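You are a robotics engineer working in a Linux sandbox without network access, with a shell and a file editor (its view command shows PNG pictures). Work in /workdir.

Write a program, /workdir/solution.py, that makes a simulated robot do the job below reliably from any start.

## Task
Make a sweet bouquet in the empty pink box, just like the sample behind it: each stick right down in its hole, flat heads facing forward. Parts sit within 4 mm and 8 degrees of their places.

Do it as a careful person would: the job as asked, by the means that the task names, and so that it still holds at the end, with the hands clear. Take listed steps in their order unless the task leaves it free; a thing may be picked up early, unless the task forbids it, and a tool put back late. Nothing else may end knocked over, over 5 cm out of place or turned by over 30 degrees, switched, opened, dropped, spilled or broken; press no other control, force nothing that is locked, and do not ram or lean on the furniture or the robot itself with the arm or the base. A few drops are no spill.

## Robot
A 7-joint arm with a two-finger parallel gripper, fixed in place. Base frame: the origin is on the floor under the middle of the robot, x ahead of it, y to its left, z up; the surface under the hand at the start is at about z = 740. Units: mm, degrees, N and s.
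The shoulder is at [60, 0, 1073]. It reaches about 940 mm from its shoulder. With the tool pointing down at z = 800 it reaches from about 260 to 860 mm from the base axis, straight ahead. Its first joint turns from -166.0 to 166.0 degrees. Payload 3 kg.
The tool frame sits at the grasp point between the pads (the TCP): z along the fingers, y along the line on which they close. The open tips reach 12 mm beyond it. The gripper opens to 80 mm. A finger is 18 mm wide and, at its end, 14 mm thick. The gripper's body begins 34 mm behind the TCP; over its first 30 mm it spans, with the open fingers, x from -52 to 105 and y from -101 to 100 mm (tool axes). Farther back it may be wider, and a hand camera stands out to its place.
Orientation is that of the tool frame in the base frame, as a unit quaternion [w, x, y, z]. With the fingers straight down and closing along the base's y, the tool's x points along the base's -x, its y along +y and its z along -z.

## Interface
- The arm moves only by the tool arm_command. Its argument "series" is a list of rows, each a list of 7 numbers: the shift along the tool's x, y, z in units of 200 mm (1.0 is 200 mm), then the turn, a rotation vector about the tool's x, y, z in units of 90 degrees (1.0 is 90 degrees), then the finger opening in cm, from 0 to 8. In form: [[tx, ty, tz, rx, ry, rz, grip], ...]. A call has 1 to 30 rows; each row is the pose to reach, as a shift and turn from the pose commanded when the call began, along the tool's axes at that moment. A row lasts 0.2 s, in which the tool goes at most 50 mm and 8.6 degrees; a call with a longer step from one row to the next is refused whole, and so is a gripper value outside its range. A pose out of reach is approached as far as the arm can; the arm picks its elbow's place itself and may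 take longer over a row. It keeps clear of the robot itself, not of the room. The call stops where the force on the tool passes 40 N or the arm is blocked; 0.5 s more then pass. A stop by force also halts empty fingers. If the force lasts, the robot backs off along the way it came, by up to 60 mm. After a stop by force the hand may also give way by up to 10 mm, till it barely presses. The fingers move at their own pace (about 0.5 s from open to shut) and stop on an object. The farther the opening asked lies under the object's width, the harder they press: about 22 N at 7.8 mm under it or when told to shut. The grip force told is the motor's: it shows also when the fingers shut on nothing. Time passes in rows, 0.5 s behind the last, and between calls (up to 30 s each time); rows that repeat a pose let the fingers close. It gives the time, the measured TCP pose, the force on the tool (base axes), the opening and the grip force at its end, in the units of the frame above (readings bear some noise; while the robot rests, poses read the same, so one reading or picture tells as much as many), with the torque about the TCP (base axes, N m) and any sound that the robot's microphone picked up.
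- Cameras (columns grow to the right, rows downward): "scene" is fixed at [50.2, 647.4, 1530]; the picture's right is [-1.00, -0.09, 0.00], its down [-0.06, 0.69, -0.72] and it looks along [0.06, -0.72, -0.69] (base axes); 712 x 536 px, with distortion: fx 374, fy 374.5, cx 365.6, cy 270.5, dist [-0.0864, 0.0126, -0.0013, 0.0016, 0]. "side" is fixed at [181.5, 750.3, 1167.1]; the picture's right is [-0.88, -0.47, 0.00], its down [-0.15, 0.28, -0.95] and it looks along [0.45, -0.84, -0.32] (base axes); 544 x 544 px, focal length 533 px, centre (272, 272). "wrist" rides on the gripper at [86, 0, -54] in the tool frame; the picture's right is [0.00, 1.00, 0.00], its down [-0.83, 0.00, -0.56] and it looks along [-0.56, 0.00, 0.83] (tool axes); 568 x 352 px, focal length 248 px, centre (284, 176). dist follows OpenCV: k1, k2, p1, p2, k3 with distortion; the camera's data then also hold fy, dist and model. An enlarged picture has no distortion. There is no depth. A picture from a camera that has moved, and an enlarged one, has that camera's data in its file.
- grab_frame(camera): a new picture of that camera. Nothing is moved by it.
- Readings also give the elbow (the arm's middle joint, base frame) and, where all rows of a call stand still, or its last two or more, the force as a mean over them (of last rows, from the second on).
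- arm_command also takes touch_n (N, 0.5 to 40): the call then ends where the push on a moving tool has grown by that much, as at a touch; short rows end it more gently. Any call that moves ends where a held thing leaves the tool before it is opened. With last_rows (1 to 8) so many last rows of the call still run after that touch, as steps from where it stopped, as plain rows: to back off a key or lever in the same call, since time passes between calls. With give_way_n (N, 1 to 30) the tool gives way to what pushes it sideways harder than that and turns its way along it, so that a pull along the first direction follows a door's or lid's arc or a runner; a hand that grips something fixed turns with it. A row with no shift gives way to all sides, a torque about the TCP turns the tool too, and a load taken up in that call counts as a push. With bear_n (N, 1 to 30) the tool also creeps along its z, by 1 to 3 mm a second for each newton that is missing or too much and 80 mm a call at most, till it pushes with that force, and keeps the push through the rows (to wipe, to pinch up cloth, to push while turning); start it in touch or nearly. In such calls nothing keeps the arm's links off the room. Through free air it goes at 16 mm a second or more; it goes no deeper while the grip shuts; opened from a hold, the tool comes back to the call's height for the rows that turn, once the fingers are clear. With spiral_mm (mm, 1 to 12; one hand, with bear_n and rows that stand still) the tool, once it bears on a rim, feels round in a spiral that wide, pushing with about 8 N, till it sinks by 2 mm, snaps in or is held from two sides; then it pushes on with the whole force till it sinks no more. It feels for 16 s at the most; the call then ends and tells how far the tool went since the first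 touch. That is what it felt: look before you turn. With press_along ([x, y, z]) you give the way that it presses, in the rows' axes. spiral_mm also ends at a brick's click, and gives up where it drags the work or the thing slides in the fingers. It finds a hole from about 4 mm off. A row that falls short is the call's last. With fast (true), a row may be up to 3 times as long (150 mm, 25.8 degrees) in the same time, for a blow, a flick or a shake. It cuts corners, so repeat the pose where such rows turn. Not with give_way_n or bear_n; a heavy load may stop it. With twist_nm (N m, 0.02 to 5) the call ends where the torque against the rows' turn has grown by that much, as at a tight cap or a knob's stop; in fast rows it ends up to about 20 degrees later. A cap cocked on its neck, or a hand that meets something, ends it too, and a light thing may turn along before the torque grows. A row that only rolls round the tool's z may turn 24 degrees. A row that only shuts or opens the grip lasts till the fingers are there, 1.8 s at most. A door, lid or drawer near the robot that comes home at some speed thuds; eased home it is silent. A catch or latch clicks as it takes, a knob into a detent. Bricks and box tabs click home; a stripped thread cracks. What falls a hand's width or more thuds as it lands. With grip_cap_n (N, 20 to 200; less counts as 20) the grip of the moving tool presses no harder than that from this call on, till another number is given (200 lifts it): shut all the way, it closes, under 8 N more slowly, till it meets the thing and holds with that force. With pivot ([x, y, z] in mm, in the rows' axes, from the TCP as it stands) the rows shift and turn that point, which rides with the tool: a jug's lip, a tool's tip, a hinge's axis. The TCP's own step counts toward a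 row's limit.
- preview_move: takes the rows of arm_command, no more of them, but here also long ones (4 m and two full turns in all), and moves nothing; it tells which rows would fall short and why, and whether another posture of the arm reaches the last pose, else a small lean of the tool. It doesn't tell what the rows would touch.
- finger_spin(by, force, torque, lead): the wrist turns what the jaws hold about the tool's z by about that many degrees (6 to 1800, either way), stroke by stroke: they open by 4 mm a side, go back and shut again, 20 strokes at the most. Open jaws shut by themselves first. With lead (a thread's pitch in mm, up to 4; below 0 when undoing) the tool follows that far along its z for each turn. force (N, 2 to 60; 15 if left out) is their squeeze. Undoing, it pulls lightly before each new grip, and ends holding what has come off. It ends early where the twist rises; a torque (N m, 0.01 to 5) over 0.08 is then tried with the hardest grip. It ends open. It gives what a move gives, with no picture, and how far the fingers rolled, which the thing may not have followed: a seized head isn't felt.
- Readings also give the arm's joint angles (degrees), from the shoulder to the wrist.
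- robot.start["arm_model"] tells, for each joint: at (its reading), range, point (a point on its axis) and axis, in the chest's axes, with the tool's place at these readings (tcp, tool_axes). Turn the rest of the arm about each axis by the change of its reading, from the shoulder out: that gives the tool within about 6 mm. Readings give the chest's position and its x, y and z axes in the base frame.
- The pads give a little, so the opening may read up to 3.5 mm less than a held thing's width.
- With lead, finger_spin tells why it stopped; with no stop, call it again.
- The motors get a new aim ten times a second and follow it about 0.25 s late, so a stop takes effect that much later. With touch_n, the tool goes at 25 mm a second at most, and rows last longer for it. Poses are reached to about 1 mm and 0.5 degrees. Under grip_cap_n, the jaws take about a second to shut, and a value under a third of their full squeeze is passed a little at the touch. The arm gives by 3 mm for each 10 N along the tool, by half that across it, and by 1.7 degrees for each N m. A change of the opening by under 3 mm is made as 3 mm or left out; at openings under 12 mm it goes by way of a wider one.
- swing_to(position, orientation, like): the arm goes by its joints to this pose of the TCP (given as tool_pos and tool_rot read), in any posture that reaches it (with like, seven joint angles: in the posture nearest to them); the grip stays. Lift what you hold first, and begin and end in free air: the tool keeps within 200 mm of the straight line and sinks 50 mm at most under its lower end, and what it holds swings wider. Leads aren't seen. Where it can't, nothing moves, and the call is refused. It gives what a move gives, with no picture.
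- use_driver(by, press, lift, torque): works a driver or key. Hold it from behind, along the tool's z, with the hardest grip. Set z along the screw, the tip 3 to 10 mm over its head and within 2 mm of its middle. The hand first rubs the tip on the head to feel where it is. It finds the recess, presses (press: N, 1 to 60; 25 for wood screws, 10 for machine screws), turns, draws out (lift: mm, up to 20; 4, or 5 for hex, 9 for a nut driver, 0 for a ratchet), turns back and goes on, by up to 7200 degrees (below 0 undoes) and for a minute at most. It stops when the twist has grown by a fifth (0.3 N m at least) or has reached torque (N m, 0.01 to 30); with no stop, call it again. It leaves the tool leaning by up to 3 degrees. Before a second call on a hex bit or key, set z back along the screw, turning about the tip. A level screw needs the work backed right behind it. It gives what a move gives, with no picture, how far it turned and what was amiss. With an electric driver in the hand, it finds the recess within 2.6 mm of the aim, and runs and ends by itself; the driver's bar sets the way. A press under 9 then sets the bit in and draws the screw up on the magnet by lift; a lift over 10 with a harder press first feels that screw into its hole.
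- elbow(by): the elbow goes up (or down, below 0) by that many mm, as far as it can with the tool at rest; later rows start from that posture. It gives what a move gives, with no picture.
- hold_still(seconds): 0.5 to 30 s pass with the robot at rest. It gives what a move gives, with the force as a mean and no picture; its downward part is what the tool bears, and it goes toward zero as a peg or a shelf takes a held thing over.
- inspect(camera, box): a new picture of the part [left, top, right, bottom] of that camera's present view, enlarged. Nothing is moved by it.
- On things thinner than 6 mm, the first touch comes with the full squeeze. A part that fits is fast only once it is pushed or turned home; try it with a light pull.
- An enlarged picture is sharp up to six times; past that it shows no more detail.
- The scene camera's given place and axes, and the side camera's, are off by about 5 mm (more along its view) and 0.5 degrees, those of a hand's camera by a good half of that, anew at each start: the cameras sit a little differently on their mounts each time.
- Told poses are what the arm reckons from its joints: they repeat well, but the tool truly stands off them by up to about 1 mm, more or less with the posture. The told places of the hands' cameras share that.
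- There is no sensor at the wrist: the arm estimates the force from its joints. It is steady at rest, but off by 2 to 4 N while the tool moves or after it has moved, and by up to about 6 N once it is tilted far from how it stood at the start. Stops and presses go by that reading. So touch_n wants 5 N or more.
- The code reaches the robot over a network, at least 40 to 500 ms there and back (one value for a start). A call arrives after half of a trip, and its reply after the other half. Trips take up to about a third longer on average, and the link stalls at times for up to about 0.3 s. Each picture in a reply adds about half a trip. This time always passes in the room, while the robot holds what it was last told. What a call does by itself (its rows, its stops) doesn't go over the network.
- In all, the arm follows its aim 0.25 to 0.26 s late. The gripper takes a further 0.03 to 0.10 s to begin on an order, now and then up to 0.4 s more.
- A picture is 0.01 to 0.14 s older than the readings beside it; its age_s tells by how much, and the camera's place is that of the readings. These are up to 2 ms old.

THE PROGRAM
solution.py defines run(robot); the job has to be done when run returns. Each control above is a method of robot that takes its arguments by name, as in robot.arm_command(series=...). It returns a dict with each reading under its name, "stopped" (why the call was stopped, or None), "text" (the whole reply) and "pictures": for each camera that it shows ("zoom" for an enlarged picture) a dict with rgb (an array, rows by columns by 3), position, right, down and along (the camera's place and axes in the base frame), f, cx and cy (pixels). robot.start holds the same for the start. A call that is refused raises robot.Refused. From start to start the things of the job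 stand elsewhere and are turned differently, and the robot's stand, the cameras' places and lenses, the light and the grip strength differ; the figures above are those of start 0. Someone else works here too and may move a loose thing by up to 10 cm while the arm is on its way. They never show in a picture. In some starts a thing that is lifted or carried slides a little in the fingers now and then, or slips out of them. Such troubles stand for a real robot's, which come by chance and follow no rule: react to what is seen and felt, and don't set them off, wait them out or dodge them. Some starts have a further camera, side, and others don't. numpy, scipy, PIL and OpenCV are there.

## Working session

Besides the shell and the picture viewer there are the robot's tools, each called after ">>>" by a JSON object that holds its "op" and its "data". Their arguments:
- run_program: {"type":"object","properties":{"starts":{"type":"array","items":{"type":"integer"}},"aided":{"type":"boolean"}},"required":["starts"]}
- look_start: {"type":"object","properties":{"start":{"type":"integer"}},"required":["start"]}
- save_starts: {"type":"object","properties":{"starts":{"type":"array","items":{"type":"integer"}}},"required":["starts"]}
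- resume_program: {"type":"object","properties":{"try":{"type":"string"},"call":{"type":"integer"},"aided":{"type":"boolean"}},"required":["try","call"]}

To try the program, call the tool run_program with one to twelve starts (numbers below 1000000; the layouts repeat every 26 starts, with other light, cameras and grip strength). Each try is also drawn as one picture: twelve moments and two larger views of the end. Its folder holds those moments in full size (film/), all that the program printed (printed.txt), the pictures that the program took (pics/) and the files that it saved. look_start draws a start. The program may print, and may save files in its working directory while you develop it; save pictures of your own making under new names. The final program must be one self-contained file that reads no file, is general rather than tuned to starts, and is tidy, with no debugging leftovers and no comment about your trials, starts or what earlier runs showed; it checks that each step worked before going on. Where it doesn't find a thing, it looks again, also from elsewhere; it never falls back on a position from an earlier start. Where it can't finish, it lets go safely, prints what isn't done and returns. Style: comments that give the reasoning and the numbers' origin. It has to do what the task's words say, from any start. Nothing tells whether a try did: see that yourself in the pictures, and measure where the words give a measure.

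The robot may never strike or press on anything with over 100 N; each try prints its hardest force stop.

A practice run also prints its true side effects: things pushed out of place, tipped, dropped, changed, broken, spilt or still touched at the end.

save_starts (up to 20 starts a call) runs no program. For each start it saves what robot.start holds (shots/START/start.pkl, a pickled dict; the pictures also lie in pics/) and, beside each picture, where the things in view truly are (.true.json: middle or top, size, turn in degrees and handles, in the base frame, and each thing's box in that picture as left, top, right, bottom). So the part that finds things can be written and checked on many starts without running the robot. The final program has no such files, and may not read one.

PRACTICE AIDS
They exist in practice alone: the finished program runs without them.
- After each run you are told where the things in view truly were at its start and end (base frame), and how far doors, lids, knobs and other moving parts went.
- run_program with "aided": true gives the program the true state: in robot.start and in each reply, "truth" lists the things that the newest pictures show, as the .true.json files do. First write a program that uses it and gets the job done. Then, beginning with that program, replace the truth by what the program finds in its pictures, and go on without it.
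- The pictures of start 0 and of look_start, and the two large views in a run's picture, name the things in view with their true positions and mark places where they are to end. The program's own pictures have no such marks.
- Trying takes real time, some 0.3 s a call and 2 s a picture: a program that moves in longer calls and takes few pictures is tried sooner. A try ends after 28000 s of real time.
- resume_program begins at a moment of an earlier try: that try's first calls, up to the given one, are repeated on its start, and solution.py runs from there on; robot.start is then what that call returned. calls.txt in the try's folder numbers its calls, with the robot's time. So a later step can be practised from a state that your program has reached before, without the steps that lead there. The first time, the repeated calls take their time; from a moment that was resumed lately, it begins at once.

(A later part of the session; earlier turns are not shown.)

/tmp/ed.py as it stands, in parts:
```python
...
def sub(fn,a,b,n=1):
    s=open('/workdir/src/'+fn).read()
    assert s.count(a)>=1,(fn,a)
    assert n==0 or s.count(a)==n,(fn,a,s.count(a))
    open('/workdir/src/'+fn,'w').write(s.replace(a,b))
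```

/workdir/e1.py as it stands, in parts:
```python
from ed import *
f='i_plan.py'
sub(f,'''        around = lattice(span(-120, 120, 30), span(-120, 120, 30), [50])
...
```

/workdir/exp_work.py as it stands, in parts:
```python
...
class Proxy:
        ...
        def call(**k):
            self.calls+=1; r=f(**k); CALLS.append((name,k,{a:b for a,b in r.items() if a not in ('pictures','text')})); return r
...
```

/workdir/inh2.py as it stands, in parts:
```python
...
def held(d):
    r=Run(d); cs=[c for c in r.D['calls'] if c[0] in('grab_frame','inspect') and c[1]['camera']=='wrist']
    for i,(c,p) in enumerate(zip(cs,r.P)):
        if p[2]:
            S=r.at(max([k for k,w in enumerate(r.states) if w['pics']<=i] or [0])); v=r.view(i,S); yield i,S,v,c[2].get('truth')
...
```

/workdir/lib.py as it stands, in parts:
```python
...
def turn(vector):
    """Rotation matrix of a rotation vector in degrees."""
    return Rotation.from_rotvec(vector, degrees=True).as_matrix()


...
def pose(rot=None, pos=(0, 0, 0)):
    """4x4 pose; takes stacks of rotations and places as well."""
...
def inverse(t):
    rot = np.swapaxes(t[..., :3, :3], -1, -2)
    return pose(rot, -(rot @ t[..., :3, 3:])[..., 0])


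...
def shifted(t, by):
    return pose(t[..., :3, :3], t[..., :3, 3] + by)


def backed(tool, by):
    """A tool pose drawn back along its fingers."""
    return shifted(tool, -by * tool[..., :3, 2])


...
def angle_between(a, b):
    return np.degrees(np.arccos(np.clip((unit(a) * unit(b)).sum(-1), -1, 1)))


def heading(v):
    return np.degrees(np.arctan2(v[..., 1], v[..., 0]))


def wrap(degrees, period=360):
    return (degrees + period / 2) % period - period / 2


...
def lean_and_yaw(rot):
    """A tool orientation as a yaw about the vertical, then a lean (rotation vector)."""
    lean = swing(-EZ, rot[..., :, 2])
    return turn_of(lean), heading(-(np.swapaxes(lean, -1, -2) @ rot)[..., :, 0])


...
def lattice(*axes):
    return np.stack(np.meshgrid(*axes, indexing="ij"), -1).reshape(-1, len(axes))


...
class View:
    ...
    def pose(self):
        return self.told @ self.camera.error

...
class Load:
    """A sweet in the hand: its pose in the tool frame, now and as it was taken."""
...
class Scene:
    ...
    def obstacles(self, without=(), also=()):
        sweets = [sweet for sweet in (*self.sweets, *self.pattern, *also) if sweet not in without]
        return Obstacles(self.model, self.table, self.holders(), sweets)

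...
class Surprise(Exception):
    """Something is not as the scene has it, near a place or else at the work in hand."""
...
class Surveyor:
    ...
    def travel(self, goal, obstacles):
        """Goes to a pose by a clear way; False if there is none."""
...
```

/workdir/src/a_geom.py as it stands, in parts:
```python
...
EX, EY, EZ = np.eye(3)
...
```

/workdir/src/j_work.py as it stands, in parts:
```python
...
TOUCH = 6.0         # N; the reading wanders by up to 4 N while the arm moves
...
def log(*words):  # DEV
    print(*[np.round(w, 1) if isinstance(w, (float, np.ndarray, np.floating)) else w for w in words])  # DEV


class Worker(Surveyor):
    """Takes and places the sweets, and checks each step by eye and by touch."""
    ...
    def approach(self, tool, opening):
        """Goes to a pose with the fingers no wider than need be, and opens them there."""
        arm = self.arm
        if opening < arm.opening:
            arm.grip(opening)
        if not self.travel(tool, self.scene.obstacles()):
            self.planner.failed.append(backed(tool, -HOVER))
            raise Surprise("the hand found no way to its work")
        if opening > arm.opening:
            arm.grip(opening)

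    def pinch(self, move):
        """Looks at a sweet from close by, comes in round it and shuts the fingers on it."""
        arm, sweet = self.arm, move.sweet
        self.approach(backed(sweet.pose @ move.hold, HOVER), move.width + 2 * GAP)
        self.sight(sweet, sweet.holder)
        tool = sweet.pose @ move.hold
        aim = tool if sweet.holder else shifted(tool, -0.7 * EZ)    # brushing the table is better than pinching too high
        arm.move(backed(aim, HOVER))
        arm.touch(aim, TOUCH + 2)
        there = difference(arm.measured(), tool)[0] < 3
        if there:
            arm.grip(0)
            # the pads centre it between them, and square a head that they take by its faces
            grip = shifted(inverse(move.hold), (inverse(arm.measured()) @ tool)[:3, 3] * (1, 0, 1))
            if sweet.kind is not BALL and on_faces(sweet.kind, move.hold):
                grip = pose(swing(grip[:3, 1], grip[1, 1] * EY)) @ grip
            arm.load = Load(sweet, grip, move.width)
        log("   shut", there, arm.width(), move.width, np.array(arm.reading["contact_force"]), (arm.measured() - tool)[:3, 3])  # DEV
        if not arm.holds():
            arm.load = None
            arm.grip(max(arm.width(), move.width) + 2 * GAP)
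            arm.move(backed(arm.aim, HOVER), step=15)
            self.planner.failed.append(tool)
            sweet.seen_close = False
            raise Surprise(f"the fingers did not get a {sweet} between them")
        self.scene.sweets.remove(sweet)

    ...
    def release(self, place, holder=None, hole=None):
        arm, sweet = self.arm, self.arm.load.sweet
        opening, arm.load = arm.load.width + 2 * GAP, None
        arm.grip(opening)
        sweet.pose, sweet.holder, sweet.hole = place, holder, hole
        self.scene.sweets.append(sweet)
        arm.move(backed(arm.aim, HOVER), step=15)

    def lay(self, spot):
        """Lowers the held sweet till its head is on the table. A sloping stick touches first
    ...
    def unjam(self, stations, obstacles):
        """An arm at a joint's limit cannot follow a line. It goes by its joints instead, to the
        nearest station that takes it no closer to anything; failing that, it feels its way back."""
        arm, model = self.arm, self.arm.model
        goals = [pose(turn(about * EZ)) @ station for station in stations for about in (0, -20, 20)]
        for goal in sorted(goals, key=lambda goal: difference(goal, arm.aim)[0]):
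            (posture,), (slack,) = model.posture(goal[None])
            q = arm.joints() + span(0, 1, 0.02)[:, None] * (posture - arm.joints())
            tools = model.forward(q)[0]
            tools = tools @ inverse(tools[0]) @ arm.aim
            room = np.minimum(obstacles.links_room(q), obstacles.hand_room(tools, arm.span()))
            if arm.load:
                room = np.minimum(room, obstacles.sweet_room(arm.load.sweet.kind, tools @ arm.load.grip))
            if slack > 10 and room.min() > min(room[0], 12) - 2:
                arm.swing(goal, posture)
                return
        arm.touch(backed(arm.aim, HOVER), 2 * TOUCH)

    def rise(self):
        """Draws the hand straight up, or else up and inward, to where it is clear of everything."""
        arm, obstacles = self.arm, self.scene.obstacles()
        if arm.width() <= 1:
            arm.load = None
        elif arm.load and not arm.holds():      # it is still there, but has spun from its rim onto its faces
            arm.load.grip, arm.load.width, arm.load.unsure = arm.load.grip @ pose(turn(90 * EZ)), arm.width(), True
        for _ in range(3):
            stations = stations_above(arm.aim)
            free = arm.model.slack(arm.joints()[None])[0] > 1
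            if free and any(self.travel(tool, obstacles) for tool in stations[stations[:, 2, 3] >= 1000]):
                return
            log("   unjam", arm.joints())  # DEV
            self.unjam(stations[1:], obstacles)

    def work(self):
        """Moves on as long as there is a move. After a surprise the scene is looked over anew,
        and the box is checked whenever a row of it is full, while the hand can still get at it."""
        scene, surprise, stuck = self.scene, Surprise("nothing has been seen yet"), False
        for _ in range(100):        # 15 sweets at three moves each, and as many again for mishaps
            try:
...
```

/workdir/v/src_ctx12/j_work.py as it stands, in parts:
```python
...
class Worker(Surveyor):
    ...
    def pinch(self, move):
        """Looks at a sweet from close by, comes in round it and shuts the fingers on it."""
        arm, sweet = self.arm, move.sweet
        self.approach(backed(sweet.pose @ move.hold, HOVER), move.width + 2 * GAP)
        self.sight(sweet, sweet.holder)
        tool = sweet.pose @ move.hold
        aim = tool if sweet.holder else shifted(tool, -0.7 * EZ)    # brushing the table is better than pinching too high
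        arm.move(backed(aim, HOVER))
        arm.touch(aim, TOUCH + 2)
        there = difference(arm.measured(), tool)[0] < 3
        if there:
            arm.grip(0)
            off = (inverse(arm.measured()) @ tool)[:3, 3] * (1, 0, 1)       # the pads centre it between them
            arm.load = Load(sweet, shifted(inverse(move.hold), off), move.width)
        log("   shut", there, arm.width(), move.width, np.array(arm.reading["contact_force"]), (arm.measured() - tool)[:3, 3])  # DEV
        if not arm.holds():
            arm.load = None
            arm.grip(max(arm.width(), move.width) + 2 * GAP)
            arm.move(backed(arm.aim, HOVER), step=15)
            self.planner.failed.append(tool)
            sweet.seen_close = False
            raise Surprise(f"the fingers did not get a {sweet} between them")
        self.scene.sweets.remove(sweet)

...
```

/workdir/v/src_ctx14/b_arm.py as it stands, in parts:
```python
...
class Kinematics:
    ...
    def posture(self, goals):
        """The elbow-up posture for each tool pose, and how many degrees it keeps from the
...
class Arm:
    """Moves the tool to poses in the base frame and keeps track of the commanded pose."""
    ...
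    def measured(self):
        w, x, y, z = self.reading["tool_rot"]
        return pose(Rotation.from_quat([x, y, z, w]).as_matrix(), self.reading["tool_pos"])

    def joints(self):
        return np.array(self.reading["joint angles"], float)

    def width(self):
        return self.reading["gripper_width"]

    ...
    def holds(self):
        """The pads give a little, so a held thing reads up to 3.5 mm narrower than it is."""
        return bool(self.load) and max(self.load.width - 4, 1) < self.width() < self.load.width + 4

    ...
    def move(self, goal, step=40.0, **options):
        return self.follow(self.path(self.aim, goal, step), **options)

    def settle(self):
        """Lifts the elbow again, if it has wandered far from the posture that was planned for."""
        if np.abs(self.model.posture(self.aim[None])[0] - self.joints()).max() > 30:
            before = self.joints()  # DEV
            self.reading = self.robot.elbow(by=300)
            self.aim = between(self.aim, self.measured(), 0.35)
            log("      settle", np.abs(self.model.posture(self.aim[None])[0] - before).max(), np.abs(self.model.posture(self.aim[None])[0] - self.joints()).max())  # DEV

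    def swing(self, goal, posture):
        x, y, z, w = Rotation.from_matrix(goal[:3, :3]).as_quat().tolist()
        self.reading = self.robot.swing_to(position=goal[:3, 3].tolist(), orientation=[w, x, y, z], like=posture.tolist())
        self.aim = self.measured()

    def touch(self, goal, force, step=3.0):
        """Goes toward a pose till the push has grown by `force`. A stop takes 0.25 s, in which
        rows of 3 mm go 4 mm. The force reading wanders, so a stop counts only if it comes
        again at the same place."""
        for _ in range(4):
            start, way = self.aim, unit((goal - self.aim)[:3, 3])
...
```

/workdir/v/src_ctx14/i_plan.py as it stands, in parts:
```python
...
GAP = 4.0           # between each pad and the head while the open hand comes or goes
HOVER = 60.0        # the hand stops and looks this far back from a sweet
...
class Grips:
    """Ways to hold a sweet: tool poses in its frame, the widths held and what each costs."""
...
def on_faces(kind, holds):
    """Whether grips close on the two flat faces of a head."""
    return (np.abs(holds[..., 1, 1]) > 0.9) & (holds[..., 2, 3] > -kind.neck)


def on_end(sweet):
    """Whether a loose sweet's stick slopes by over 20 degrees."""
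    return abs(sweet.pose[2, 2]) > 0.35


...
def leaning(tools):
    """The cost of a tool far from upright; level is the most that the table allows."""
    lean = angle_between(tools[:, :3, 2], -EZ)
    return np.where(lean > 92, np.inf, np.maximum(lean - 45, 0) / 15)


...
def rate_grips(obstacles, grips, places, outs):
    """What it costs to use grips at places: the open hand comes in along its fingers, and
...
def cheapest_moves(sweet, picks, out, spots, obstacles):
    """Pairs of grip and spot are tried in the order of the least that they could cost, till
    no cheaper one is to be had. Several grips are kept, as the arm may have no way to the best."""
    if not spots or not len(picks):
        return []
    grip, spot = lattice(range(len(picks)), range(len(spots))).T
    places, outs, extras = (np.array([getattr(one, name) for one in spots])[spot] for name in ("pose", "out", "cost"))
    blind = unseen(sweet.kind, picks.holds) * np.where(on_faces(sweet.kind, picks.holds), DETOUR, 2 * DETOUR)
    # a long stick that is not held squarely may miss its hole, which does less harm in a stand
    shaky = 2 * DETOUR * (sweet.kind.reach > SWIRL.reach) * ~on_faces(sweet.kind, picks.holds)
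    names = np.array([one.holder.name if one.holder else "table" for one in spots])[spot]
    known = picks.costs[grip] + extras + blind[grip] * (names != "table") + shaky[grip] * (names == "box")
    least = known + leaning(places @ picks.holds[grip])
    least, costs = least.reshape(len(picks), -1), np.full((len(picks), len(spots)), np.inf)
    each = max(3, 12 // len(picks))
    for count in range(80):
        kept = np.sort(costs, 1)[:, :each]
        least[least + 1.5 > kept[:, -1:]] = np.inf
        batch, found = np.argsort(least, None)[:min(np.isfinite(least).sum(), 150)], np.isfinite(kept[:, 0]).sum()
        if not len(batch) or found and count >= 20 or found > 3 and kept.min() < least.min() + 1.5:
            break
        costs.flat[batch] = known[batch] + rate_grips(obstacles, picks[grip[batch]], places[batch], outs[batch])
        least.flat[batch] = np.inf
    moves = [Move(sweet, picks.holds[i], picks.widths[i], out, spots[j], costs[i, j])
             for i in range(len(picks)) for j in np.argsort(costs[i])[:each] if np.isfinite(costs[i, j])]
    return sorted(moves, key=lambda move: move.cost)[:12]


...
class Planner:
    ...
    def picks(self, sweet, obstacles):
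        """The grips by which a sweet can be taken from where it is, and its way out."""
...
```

```bash
cd /workdir; python3 - <<'P'
from ed import sub
# 1. the planner rates a put with the grip as the pads make it
sub('i_plan.py','''def on_end(sweet):''','''def squared(kind, holds):
    """Grips as they are once the pads have shut, which square a head that they take by its faces."""
    grips = inverse(holds)
    grips = pose(swing(grips[..., :3, 1], grips[..., 1:2, 1] * EY)) @ grips
    return np.where((on_faces(kind, holds) & (kind is not BALL))[..., None, None], inverse(grips), holds)


def on_end(sweet):''')
sub('i_plan.py','''    least = known + leaning(places @ picks.holds[grip])
''','''    held = Grips(squared(sweet.kind, picks.holds), picks.widths, picks.costs)
    least = known + leaning(places @ held.holds[grip])
''')
sub('i_plan.py','rate_grips(obstacles, picks[grip[batch]], places[batch], outs[batch])','rate_grips(obstacles, held[grip[batch]], places[batch], outs[batch])')
sub('i_plan.py','''        arm, sweet = self.arm, move.sweet
        start = arm.aim if arm.load else shifted(sweet.pose @ move.hold, move.out)
        goal = shifted(move.spot.pose @ move.hold, move.spot.out)
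        load = Load(sweet, inverse(move.hold), move.width)
''','''        arm, sweet, held = self.arm, move.sweet, squared(move.sweet.kind, move.hold)
        start = arm.aim if arm.load else shifted(sweet.pose @ move.hold, move.out)
        goal = shifted(move.spot.pose @ held, move.spot.out)
        load = Load(sweet, inverse(held), move.width)
''')
sub('j_work.py','''            # the pads centre it between them, and square a head that they take by its faces
            grip = shifted(inverse(move.hold), (inverse(arm.measured()) @ tool)[:3, 3] * (1, 0, 1))
            if sweet.kind is not BALL and on_faces(sweet.kind, move.hold):
                grip = pose(swing(grip[:3, 1], grip[1, 1] * EY)) @ grip
            arm.load = Load(sweet, grip, move.width)
''','''            off = (inverse(arm.measured()) @ tool)[:3, 3] * (1, 0, 1)       # the pads centre it between them
            arm.load = Load(sweet, shifted(inverse(squared(sweet.kind, move.hold)), off), move.width)
''')
# 2. the back-off is checked
sub('j_work.py','''        self.scene.sweets.append(sweet)
        arm.move(backed(arm.aim, HOVER), step=15)
''','''        self.scene.sweets.append(sweet)
        if not arm.move(backed(arm.aim, HOVER), step=15):
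            raise Surprise(f"the hand did not get clear of a {sweet}")
''')
# 3. closing the fingers is checked
sub('j_work.py','''        arm = self.arm
        if opening < arm.opening:
            arm.grip(opening)
        if not self.travel(''','''        arm = self.arm
        if opening < arm.opening:
            arm.grip(opening)
        if arm.width() > opening + 3.5:
            arm.grip(arm.width() + 2 * GAP)
            raise Surprise("something was still between the fingers", arm.aim[:3, 3])
        if not self.travel(''')
# 4. posture
sub('b_arm.py','''    def settle(self):
        """Lifts the elbow again, if it has wandered far from the posture that was planned for."""
        if np.abs(self.model.posture(self.aim[None])[0] - self.joints()).max() > 30:
''','''    def astray(self):
        """Whether the arm has wandered far from the posture that was planned for."""
        return np.abs(self.model.posture(self.aim[None])[0] - self.joints()).max() > 30

    def settle(self):
        """Lifts the elbow again, if need be."""
        if self.astray():
''')
sub('j_work.py','''        """An arm at a joint's limit cannot follow a line. It goes by its joints instead, to the
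        nearest station that takes it no closer to anything; failing that, it feels its way back."""''','''        """An arm at a joint's limit cannot follow a line. It goes by its joints instead, to the
        nearest station that takes it no closer to anything. Tells whether there was one."""''')
sub('j_work.py','''            if slack > 10 and room.min() > min(room[0], 12) - 2:
                arm.swing(goal, posture)
                return
        arm.touch(backed(arm.aim, HOVER), 2 * TOUCH)
''','''            if slack > 10 and room.min() > min(room[0], 12) - 2 and arm.swing(goal, posture):
                return True
        return False

    def unwind(self):
        """Near the base, or with its wrist straight, the arm can wind itself into a posture from which
        no line leads on. By its joints it gets back to an upright hand, high over the table."""
        outward = heading(self.arm.aim[:3, 3])
        yaw = lean_and_yaw(self.arm.aim[:3, :3])[1]
        self.unjam([pose(turn((outward + share * wrap(yaw - outward)) * EZ) @ DOWN, turn(outward * EZ) @ (radius, 0, height))
                    for radius, height, share in lattice((420, 550), (1080, 1150), (0, 0.5, 1))], self.scene.obstacles())
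''')
sub('b_arm.py','''    def swing(self, goal, posture):
        x, y, z, w = Rotation.from_matrix(goal[:3, :3]).as_quat().tolist()
        self.reading = self.robot.swing_to(position=goal[:3, 3].tolist(), orientation=[w, x, y, z], like=posture.tolist())
        self.aim = self.measured()
''','''    def swing(self, goal, posture):
        """Goes by the joints; False if the robot has no such way."""
        x, y, z, w = Rotation.from_matrix(goal[:3, :3]).as_quat().tolist()
        try:
            self.reading = self.robot.swing_to(position=goal[:3, 3].tolist(), orientation=[w, x, y, z], like=posture.tolist())
        except self.robot.Refused:
            return False
        self.aim = self.measured()
        return True
''')
sub('j_work.py','''            if free and any(self.travel(tool, obstacles) for tool in stations[stations[:, 2, 3] >= 1000]):
                return
            log("   unjam", arm.joints())  # DEV
            self.unjam(stations[1:], obstacles)
''','''            if free and any(self.travel(tool, obstacles) for tool in stations[stations[:, 2, 3] >= 1000]):
                break
            log("   unjam", arm.joints())  # DEV
            if not self.unjam(stations[1:], obstacles):
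                arm.touch(backed(arm.aim, HOVER), 2 * TOUCH)
        if arm.astray() or angle_between(arm.aim[:3, 2], -EZ) > 55:
            log("   unwind", arm.joints())  # DEV
            self.unwind()
            log("   unwound", arm.joints(), arm.aim[:3, 3], arm.reading["stopped"])  # DEV
''')
P
cat > solution.py <<'P'
def run(robot):
    print({k: v for k, v in robot.start.items() if k in ("stopped", "tool_pos", "contact_force", "ft_torque", "gripper_width")})
P
python3 - <<'P'
import cv2,numpy as np
d='/workdir/runs/043_start219/pics/'
ims=[cv2.imread(d+n+'_wrist.png') for n in ('639','641','648','680')]
cv2.imwrite('/workdir/v/a219.png',np.vstack([np.hstack(ims[:2]),np.hstack(ims[2:4])]))
P
```

```text
(no output)
```

View /workdir/v/a219.png

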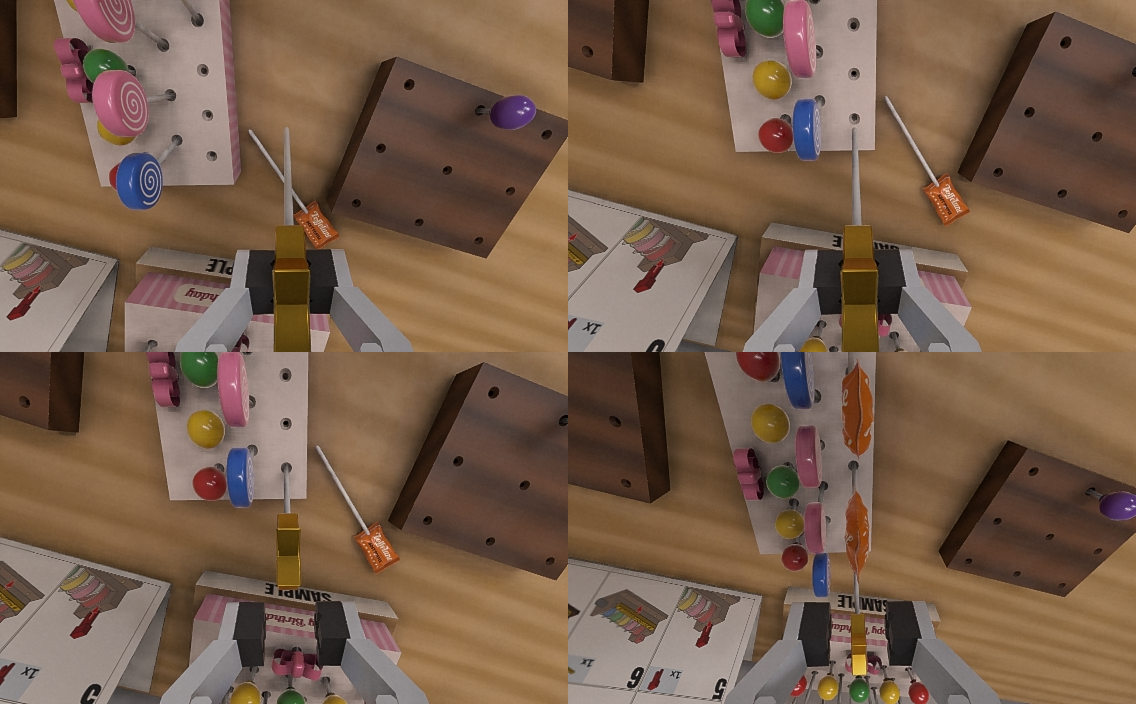

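>>> {"op": "resume_program", "data": {"try": "043_start219", "call": 590}}

```text
start 219: the program ran to its end; ended at 1485 s after 0 calls; force stops 0; side effects: sb star15 is still touched; sb star15 does not stay where it was left; picture: runs/050_start219/film.png
truly, at the start (base frame, mm): bouquet box middle [550.0, 359.0, 762.0], turned 63.0 degrees; ball lollipop middle [244.0, 581.0, 785.0], turned -44.0 degrees; ball lollipop middle [351.0, 478.0, 785.0], turned -44.0 degrees; swirl lollipop middle [288.0, 625.0, 806.0], turned -44.0 degrees; bow pick middle [341.0, 574.0, 774.0], turned -44.0 degrees; swirl lollipop middle [394.0, 523.0, 806.0], turned -44.0 degrees; toffee pick middle [331.0, 668.0, 831.0], turned -44.0 degrees; star pick middle [384.0, 616.0, 828.0], turned -44.0 degrees; toffee pick middle [491.0, 557.0, 747.0], turned -174.0 degrees; ball lollipop middle [637.0, 201.0, 785.0], turned -45.0 degrees; ball lollipop middle [689.0, 149.0, 785.0], turned -45.0 degrees; ball lollipop middle [662.0, 35.0, 753.0], turned -55.0 degrees; swirl lollipop middle [637.0, 308.0, 746.0], turned 149.0 degrees; swirl lollipop middle [895.0, 162.0, 753.0], turned -46.0 degrees; star pick middle [725.0, 287.0, 828.0], turned -45.0 degrees; toffee pick middle [881.0, 176.0, 747.0], turned -175.0 degrees
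truly, at the end (base frame, mm): bouquet box middle [550.0, 359.0, 762.0], turned 63.0 degrees; ball lollipop middle [581.0, 389.0, 793.0], turned -116.0 degrees; ball lollipop middle [529.0, 282.0, 792.0], turned -122.0 degrees; swirl lollipop middle [546.0, 387.0, 815.0], turned 64.0 degrees; bow pick middle [593.0, 339.0, 783.0], turned -116.0 degrees; swirl lollipop middle [505.0, 306.0, 813.0], turned 64.0 degrees; toffee pick middle [486.0, 337.0, 839.0], turned -117.0 degrees; star pick middle [467.0, 298.0, 833.0], turned -116.0 degrees; toffee pick middle [496.0, 530.0, 747.0], turned -174.0 degrees; ball lollipop middle [564.0, 354.0, 794.0], turned -110.0 degrees; ball lollipop middle [600.0, 423.0, 792.0], turned -127.0 degrees; ball lollipop middle [546.0, 316.0, 793.0], turned 76.0 degrees; swirl lollipop middle [566.0, 427.0, 813.0], turned 63.0 degrees; swirl lollipop middle [524.0, 345.0, 815.0], turned 64.0 degrees; star pick middle [551.0, 466.0, 840.0], turned -117.0 degrees; toffee pick middle [884.0, 185.0, 747.0], turned -171.0 degrees
{'stopped': None, 'tool_pos': [558.2, 479.5, 899.5], 'contact_force': [-2.8, 1.6, 12.8], 'ft_torque': [0.09, 0.04, 0.22], 'gripper_width': 12.1}
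```

```bash
cd /workdir; (cat src/a_geom.py src/b_arm.py | grep -v '# DEV'; cat <<'P'
def run(robot):
    np.set_printoptions(precision=1, suppress=True)
    arm = Arm(robot); arm.opening = 0
    base = arm.aim.copy(); z = base[:3, 2]
    def tell(name):
        T = robot.grab_frame(camera="wrist").get("truth"); T = T.get("things", T) if isinstance(T, dict) else T
        t = min((t for t in T if t["name"].startswith("star")), key=lambda t: np.linalg.norm(np.array(t["centre"]) - (551, 466, 840)))
        print(name, (inverse(base) @ arm.measured())[:3, 3], "F", np.array(arm.reading["contact_force"]) @ base[:3, :3], "w", arm.width(), arm.reading["grasp_force"], t["centre"], t["tilt"])
    print(base[:3, 3], z, angle_between(z, -EZ)); tell("start")
    for off in ((0, 0), (0, 1.5), (0, -1.5), (1.5, 0), (-1.5, 0), (0, 0)):
        arm.move(base @ pose(pos=(*off, -5)), step=5); tell(f" up {off}")
        arm.touch(base @ pose(pos=(*off, 12)), 6, step=1.5); tell("   down")
P
) > solution.py
```

```text
(no output)
```

>>> {"op": "resume_program", "data": {"try": "043_start219", "call": 589, "aided": true}}

```text
start 219: the program ran to its end; ended at 1520 s after 32 calls; force stops 0; side effects: sb star15 is still touched; picture: runs/051_start219/film.png
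truly, at the start (base frame, mm): bouquet box middle [550.0, 359.0, 762.0], turned 63.0 degrees; ball lollipop middle [244.0, 581.0, 785.0], turned -44.0 degrees; ball lollipop middle [351.0, 478.0, 785.0], turned -44.0 degrees; swirl lollipop middle [288.0, 625.0, 806.0], turned -44.0 degrees; bow pick middle [341.0, 574.0, 774.0], turned -44.0 degrees; swirl lollipop middle [394.0, 523.0, 806.0], turned -44.0 degrees; toffee pick middle [331.0, 668.0, 831.0], turned -44.0 degrees; star pick middle [384.0, 616.0, 828.0], turned -44.0 degrees; toffee pick middle [491.0, 557.0, 747.0], turned -174.0 degrees; ball lollipop middle [637.0, 201.0, 785.0], turned -45.0 degrees; ball lollipop middle [689.0, 149.0, 785.0], turned -45.0 degrees; ball lollipop middle [662.0, 35.0, 753.0], turned -55.0 degrees; swirl lollipop middle [637.0, 308.0, 746.0], turned 149.0 degrees; swirl lollipop middle [895.0, 162.0, 753.0], turned -46.0 degrees; star pick middle [725.0, 287.0, 828.0], turned -45.0 degrees; toffee pick middle [881.0, 176.0, 747.0], turned -175.0 degrees
truly, at the end (base frame, mm): bouquet box middle [551.0, 361.0, 762.0], turned 63.0 degrees; ball lollipop middle [583.0, 390.0, 793.0], turned -116.0 degrees; ball lollipop middle [529.0, 284.0, 792.0], turned -124.0 degrees; swirl lollipop middle [548.0, 390.0, 815.0], turned 63.0 degrees; bow pick middle [594.0, 340.0, 783.0], turned -117.0 degrees; swirl lollipop middle [506.0, 308.0, 813.0], turned 63.0 degrees; toffee pick middle [486.0, 339.0, 839.0], turned -117.0 degrees; star pick middle [467.0, 300.0, 833.0], turned -117.0 degrees; toffee pick middle [496.0, 530.0, 747.0], turned -174.0 degrees; ball lollipop middle [565.0, 355.0, 794.0], turned -111.0 degrees; ball lollipop middle [601.0, 424.0, 792.0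], turned -128.0 degrees; ball lollipop middle [546.0, 318.0, 793.0], turned 77.0 degrees; swirl lollipop middle [568.0, 429.0, 813.0], turned 63.0 degrees; swirl lollipop middle [525.0, 347.0, 815.0], turned 63.0 degrees; star pick middle [550.0, 465.0, 833.0], turned -117.0 degrees; toffee pick middle [884.0, 185.0, 747.0], turned -171.0 degrees
[558.1 480.2 900.4] [-0.1 -0.3 -1. ] 16.849236019298996
start [0. 0. 0.] F [0.3 2.1 1.6] w 12.1 21.0 [551.0, 467.0, 841.0] 19
 up (0, 0) [-0.6 -0.1 -5. ] F [-0.6  1.   6.3] w 12.1 20.5 [552.0, 468.0, 845.0] 19
   down [0.4 0.1 0.9] F [-1.   2.4  2.3] w 12.1 21.0 [551.0, 466.0, 840.0] 19
 up (0, 1.5) [-0.3  1.3 -5.2] F [1.  2.2 2.9] w 12.1 20.9 [551.0, 469.0, 846.0] 19
   down [0.2 1.4 1.2] F [-0.   0.4  0.6] w 12.1 21.1 [550.0, 467.0, 840.0] 19
 up (0, -1.5) [-0.2 -1.2 -4.9] F [-0.4  2.5  3.2] w 12.1 21.4 [553.0, 468.0, 845.0] 19
   down [ 0.5 -1.3  2.7] F [-0.2  2.7  1.5] w 12.1 20.7 [552.0, 465.0, 838.0] 19
 up (1.5, 0) [ 1.3 -0.4 -4.5] F [-2.4  1.   4.8] w 12.1 21.6 [552.0, 467.0, 845.0] 18
   down [ 1.9 -0.1  8.4] F [-0.8  0.4  2.2] w 12.1 21.0 [550.0, 464.0, 833.0] 18
 up (-1.5, 0) [-0.7 -0.9 -5.3] F [-1.4  2.   4.5] w 12.1 21.5 [553.0, 469.0, 846.0] 19
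   down [-1.2 -0.2  2. ] F [-0.1  0.7  1.1] w 12.1 20.6 [552.0, 467.0, 839.0] 19
 up (0, 0) [-0.7 -0.2 -5.4] F [-2.7  0.2  4.5] w 12.1 21.5 [552.0, 469.0, 846.0] 19
   down [ 0.6 -0.   8.3] F [2.9 1.9 2.6] w 12.1 20.2 [550.0, 465.0, 833.0] 18
```

```bash
cd /workdir; python3 - <<'P'
import glob,re
n=0;m=0
for f in sorted(glob.glob('runs/0[2-4]*/log.txt')):
    if int(f[5:8])<27: continue
    steps=[]
    for l in open(f):
        if l.startswith('#') or not steps: steps.append([])
        steps[-1].append(l.rstrip())
    for s in steps:
        d=[float(l.split()[1]) for l in s if l.startswith('   down')]
        if ('->box' in s[0] or '->stand' in s[0]) and d:
            n+=1
            if any(3<x<22 for x in d): m+=1; print(f[5:17],re.sub(r' call.*plan \d+s','',s[0])[:60],d[:6])
        for l in s:
            if l.startswith('   check'):
                v=[float(x) for x in l.split('[')[1].split(']')[0].split()]
                if v[2]>2: print('    HIGH',f[5:17],l)
print(n,m)
P
```

```text
028_start110 #55 gold star stand3->stand 2 face tilt 0 lean 1,0 cost 105. [8.8, 8.8]
028_start110 #83 gold star stand2->stand 3 face tilt 0 lean 2,0 cost 189. [51.6, 11.9, 10.4]
029_start111 #23 gold star stand3->box 14 face tilt 0 lean 1,17 cost 0.0 [4.0, 3.6]
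029_start112 #8 blue swirl loose->stand 8 edge tilt 90 lean 0,90 cost 22. [30.0, 29.9, 5.6, 4.4]
029_start121 #5 yellow ball loose->stand 6 ball tilt 75 lean 14,75 cost 1 [5.9, 1.3]
029_start121 #9 blue swirl loose->stand 8 edge tilt 90 lean 9,90 cost 27. [28.9, 28.8, 28.8, 28.8, 5.5, 4.4]
029_start123 #6 red ball loose->box 1 ball tilt 30 lean 38,19 cost 4.1 [23.1, 18.8, -2.7]
031_start124 #10 orange toffee loose->stand 4 edge tilt 70 lean 20,70 cos [4.3, 4.3]
032_start14/ #23 orange toffee stand2->box 12 face tilt 0 lean 2,2 cost 0 [4.1, 3.0]
033_start24/ #17 pink bow loose->stand 2 edge tilt 70 lean 23,70 cost 49. [25.5, 5.6, 5.2]
034_start104 #11 pink swirl loose->stand 8 edge tilt 90 lean 0,90 cost 18 [29.6, 29.6, 29.4, 29.6, 29.5, 29.7]
037_start164 #21 pink bow stand4->box 0 edge tilt 15 lean 15,15 cost 7.5 [30.5, 30.4, 30.4, 13.5, 13.2]
039_start157 #8 red ball loose->stand 8 ball tilt 75 lean 15,75 cost 15.7 [25.7, 11.6, 9.3]
039_start157 #25 pink bow stand4->box 0 edge tilt 15 lean 15,15 cost 3.5 [9.0, 1.9]
039_start161 #13 orange toffee stand0->stand 8 face tilt 0 lean 1,0 cost  [7.2, 5.6]
039_start167 #15 pink swirl stand3->stand 0 edge tilt 50 lean 49,50 cost  [10.8, 9.2]
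040_start193 #25 orange toffee loose->stand 1 edge tilt 70 lean 20,70 cos [34.7, 29.9, 4.5, 3.1]
041_start173 #5 yellow ball loose->stand 1 ball tilt 75 lean 14,75 cost 1 [11.7, 1.7]
041_start178 #7 red ball loose->stand 7 ball tilt 90 lean 6,90 cost 17.0 [3.9, -0.0]
1408 19
```

```bash
cd /workdir && ls && wc -l src/*.py && cat mk.sh fin.sh && diff -r v/src_ctx14 src | head -300
```

```text
__pycache__
base.py
calls.py
chk.py
col.py
dev.py
e1.py
ed.py
evalfit.py
exp_drag.py
exp_mn.py
exp_pre.py
exp_survey.py
exp_track.py
exp_work.py
fin.sh
gm.py
handview.py
he14.npy
inh2.py
inhand.py
lg.sh
lib.py
lib0.py
meas1.py
meas2.py
mem.py
mk.sh
mkkeys.py
mont.py
mos.py
mv.py
mv2.py
mv3.py
near.py
pa.sh
pics
plansim.py
prof.py
ps2.py
psall.sh
pv.py
resurvey.py
runs
rv.py
shots
solution.py
src
st.py
start0
stats.py
stops.py
t.py
t0.py
t1.py
t218.py
t219.py
t219b.py
tab.py
tight.py
v
why.py
why2.py
why3.py
   116 src/a_geom.py
   187 src/b_arm.py
   184 src/c_things.py
   180 src/d_view.py
   216 src/e_find.py
   288 src/f_sweets.py
   208 src/g_room.py
   382 src/h_scene.py
   664 src/i_plan.py
   383 src/j_work.py
    24 src/k_run.py
  2832 total
#!/bin/bash
# mk.sh [MODE] : dev build; MODE = None | "'pre'" | "('017_start1',123)"
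cd /workdir; (cat src/*.py exp_work.py; echo "MODE=${1:-None}") > solution.py; python3 -m py_compile solution.py && wc -l solution.py
#!/bin/bash
# final build: src without the DEV lines
cd /workdir; python3 - <<'P'
import glob,re
s=''.join(l for f in sorted(glob.glob('src/*.py')) for l in open(f) if '# DEV' not in l)
open('solution.py','w').write(re.sub(r'\n{4,}','\n\n\n',s))
P
python3 -m py_compile solution.py && wc -l solution.py; grep -n "log(\|describe(" solution.py | grep -v "np.log("; python3 -m pyflakes solution.py 2>/dev/null
true
diff -r v/src_ctx14/a_geom.py src/a_geom.py
0a1,11
> """Makes a sweet bouquet in the empty box, just like the sample behind it.
> 
> The wrist camera finds the table, the box, the stands and the sweets, and reads from the sample
> which sweet belongs in which hole; the box's holes also serve to calibrate that camera. A planner
> then chooses one move at a time: a sweet goes straight into the box where a clear grip allows it,
> and else by way of a stand or the open table. Each move is checked by eye and by touch. Whatever
> is not as expected sends the camera round again, and the plan is made anew from what it sees.
> 
> Lengths are in mm, angles in degrees and forces in N. Poses are 4x4 matrices, in the base frame
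> unless it is said otherwise.
> """
diff -r v/src_ctx14/b_arm.py src/b_arm.py
151a152,155
>     def astray(self):
>         """Whether the arm has wandered far from the posture that was planned for."""
>         return np.abs(self.model.posture(self.aim[None])[0] - self.joints()).max() > 30
> 
153,154c157,158
<         """Lifts the elbow again, if it has wandered far from the posture that was planned for."""
<         if np.abs(self.model.posture(self.aim[None])[0] - self.joints()).max() > 30:
---
>         """Lifts the elbow again, if need be."""
>         if self.astray():
160a165
>         """Goes by the joints; False if the robot has no such way."""
162c167,170
<         self.reading = self.robot.swing_to(position=goal[:3, 3].tolist(), orientation=[w, x, y, z], like=posture.tolist())
---
>         try:
>             self.reading = self.robot.swing_to(position=goal[:3, 3].tolist(), orientation=[w, x, y, z], like=posture.tolist())
>         except self.robot.Refused:
>             return False
163a172
>         return True
diff -r v/src_ctx14/d_view.py src/d_view.py
46c46
<     """What is learnt about the wrist camera in this start."""
---
>     """What the pictures have told about the wrist camera itself."""
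diff -r v/src_ctx14/i_plan.py src/i_plan.py
116a117,123
> def squared(kind, holds):
>     """Grips as they are once the pads have shut, which square a head that they take by its faces."""
>     grips = inverse(holds)
>     grips = pose(swing(grips[..., :3, 1], grips[..., 1:2, 1] * EY)) @ grips
>     return np.where((on_faces(kind, holds) & (kind is not BALL))[..., None, None], inverse(grips), holds)
> 
> 
228c235,236
<     least = known + leaning(places @ picks.holds[grip])
---
>     held = Grips(squared(sweet.kind, picks.holds), picks.widths, picks.costs)
>     least = known + leaning(places @ held.holds[grip])
237c245
<         costs.flat[batch] = known[batch] + rate_grips(obstacles, picks[grip[batch]], places[batch], outs[batch])
---
>         costs.flat[batch] = known[batch] + rate_grips(obstacles, held[grip[batch]], places[batch], outs[batch])
459c467
<         arm, sweet = self.arm, move.sweet
---
>         arm, sweet, held = self.arm, move.sweet, squared(move.sweet.kind, move.hold)
461,462c469,470
<         goal = shifted(move.spot.pose @ move.hold, move.spot.out)
<         load = Load(sweet, inverse(move.hold), move.width)
---
>         goal = shifted(move.spot.pose @ held, move.spot.out)
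>         load = Load(sweet, inverse(held), move.width)
diff -r v/src_ctx14/j_work.py src/j_work.py
70a71,73
>         if arm.width() > opening + 3.5:
>             arm.grip(arm.width() + 2 * GAP)
>             raise Surprise("something was still between the fingers", arm.aim[:3, 3])
89,93c92,93
<             # the pads centre it between them, and square a head that they take by its faces
<             grip = shifted(inverse(move.hold), (inverse(arm.measured()) @ tool)[:3, 3] * (1, 0, 1))
<             if sweet.kind is not BALL and on_faces(sweet.kind, move.hold):
<                 grip = pose(swing(grip[:3, 1], grip[1, 1] * EY)) @ grip
<             arm.load = Load(sweet, grip, move.width)
---
>             off = (inverse(arm.measured()) @ tool)[:3, 3] * (1, 0, 1)       # the pads centre it between them
>             arm.load = Load(sweet, shifted(inverse(squared(sweet.kind, move.hold)), off), move.width)
182c182,183
<         arm.move(backed(arm.aim, HOVER), step=15)
---
>         if not arm.move(backed(arm.aim, HOVER), step=15):
>             raise Surprise(f"the hand did not get clear of a {sweet}")
295c296
<         nearest station that takes it no closer to anything; failing that, it feels its way back."""
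---
>         nearest station that takes it no closer to anything. Tells whether there was one."""
306,309c307,317
<             if slack > 10 and room.min() > min(room[0], 12) - 2:
<                 arm.swing(goal, posture)
<                 return
<         arm.touch(backed(arm.aim, HOVER), 2 * TOUCH)
---
>             if slack > 10 and room.min() > min(room[0], 12) - 2 and arm.swing(goal, posture):
>                 return True
>         return False
> 
>     def unwind(self):
>         """Near the base, or with its wrist straight, the arm can wind itself into a posture from which
>         no line leads on. By its joints it gets back to an upright hand, high over the table."""
>         outward = heading(self.arm.aim[:3, 3])
>         yaw = lean_and_yaw(self.arm.aim[:3, :3])[1]
>         self.unjam([pose(turn((outward + share * wrap(yaw - outward)) * EZ) @ DOWN, turn(outward * EZ) @ (radius, 0, height))
>                     for radius, height, share in lattice((420, 550), (1080, 1150), (0, 0.5, 1))], self.scene.obstacles())
322c330
<                 return
---
>                 break
324c332,337
<             self.unjam(stations[1:], obstacles)
---
>             if not self.unjam(stations[1:], obstacles):
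>                 arm.touch(backed(arm.aim, HOVER), 2 * TOUCH)
>         if arm.astray() or angle_between(arm.aim[:3, 2], -EZ) > 55:
>             log("   unwind", arm.joints())  # DEV
>             self.unwind()
>             log("   unwound", arm.joints(), arm.aim[:3, 3], arm.reading["stopped"])  # DEV
330c343
<         for _ in range(100):        # a plain run takes about 25 turns
---
>         for _ in range(100):        # 15 sweets at three moves each, and as many again for mishaps
```

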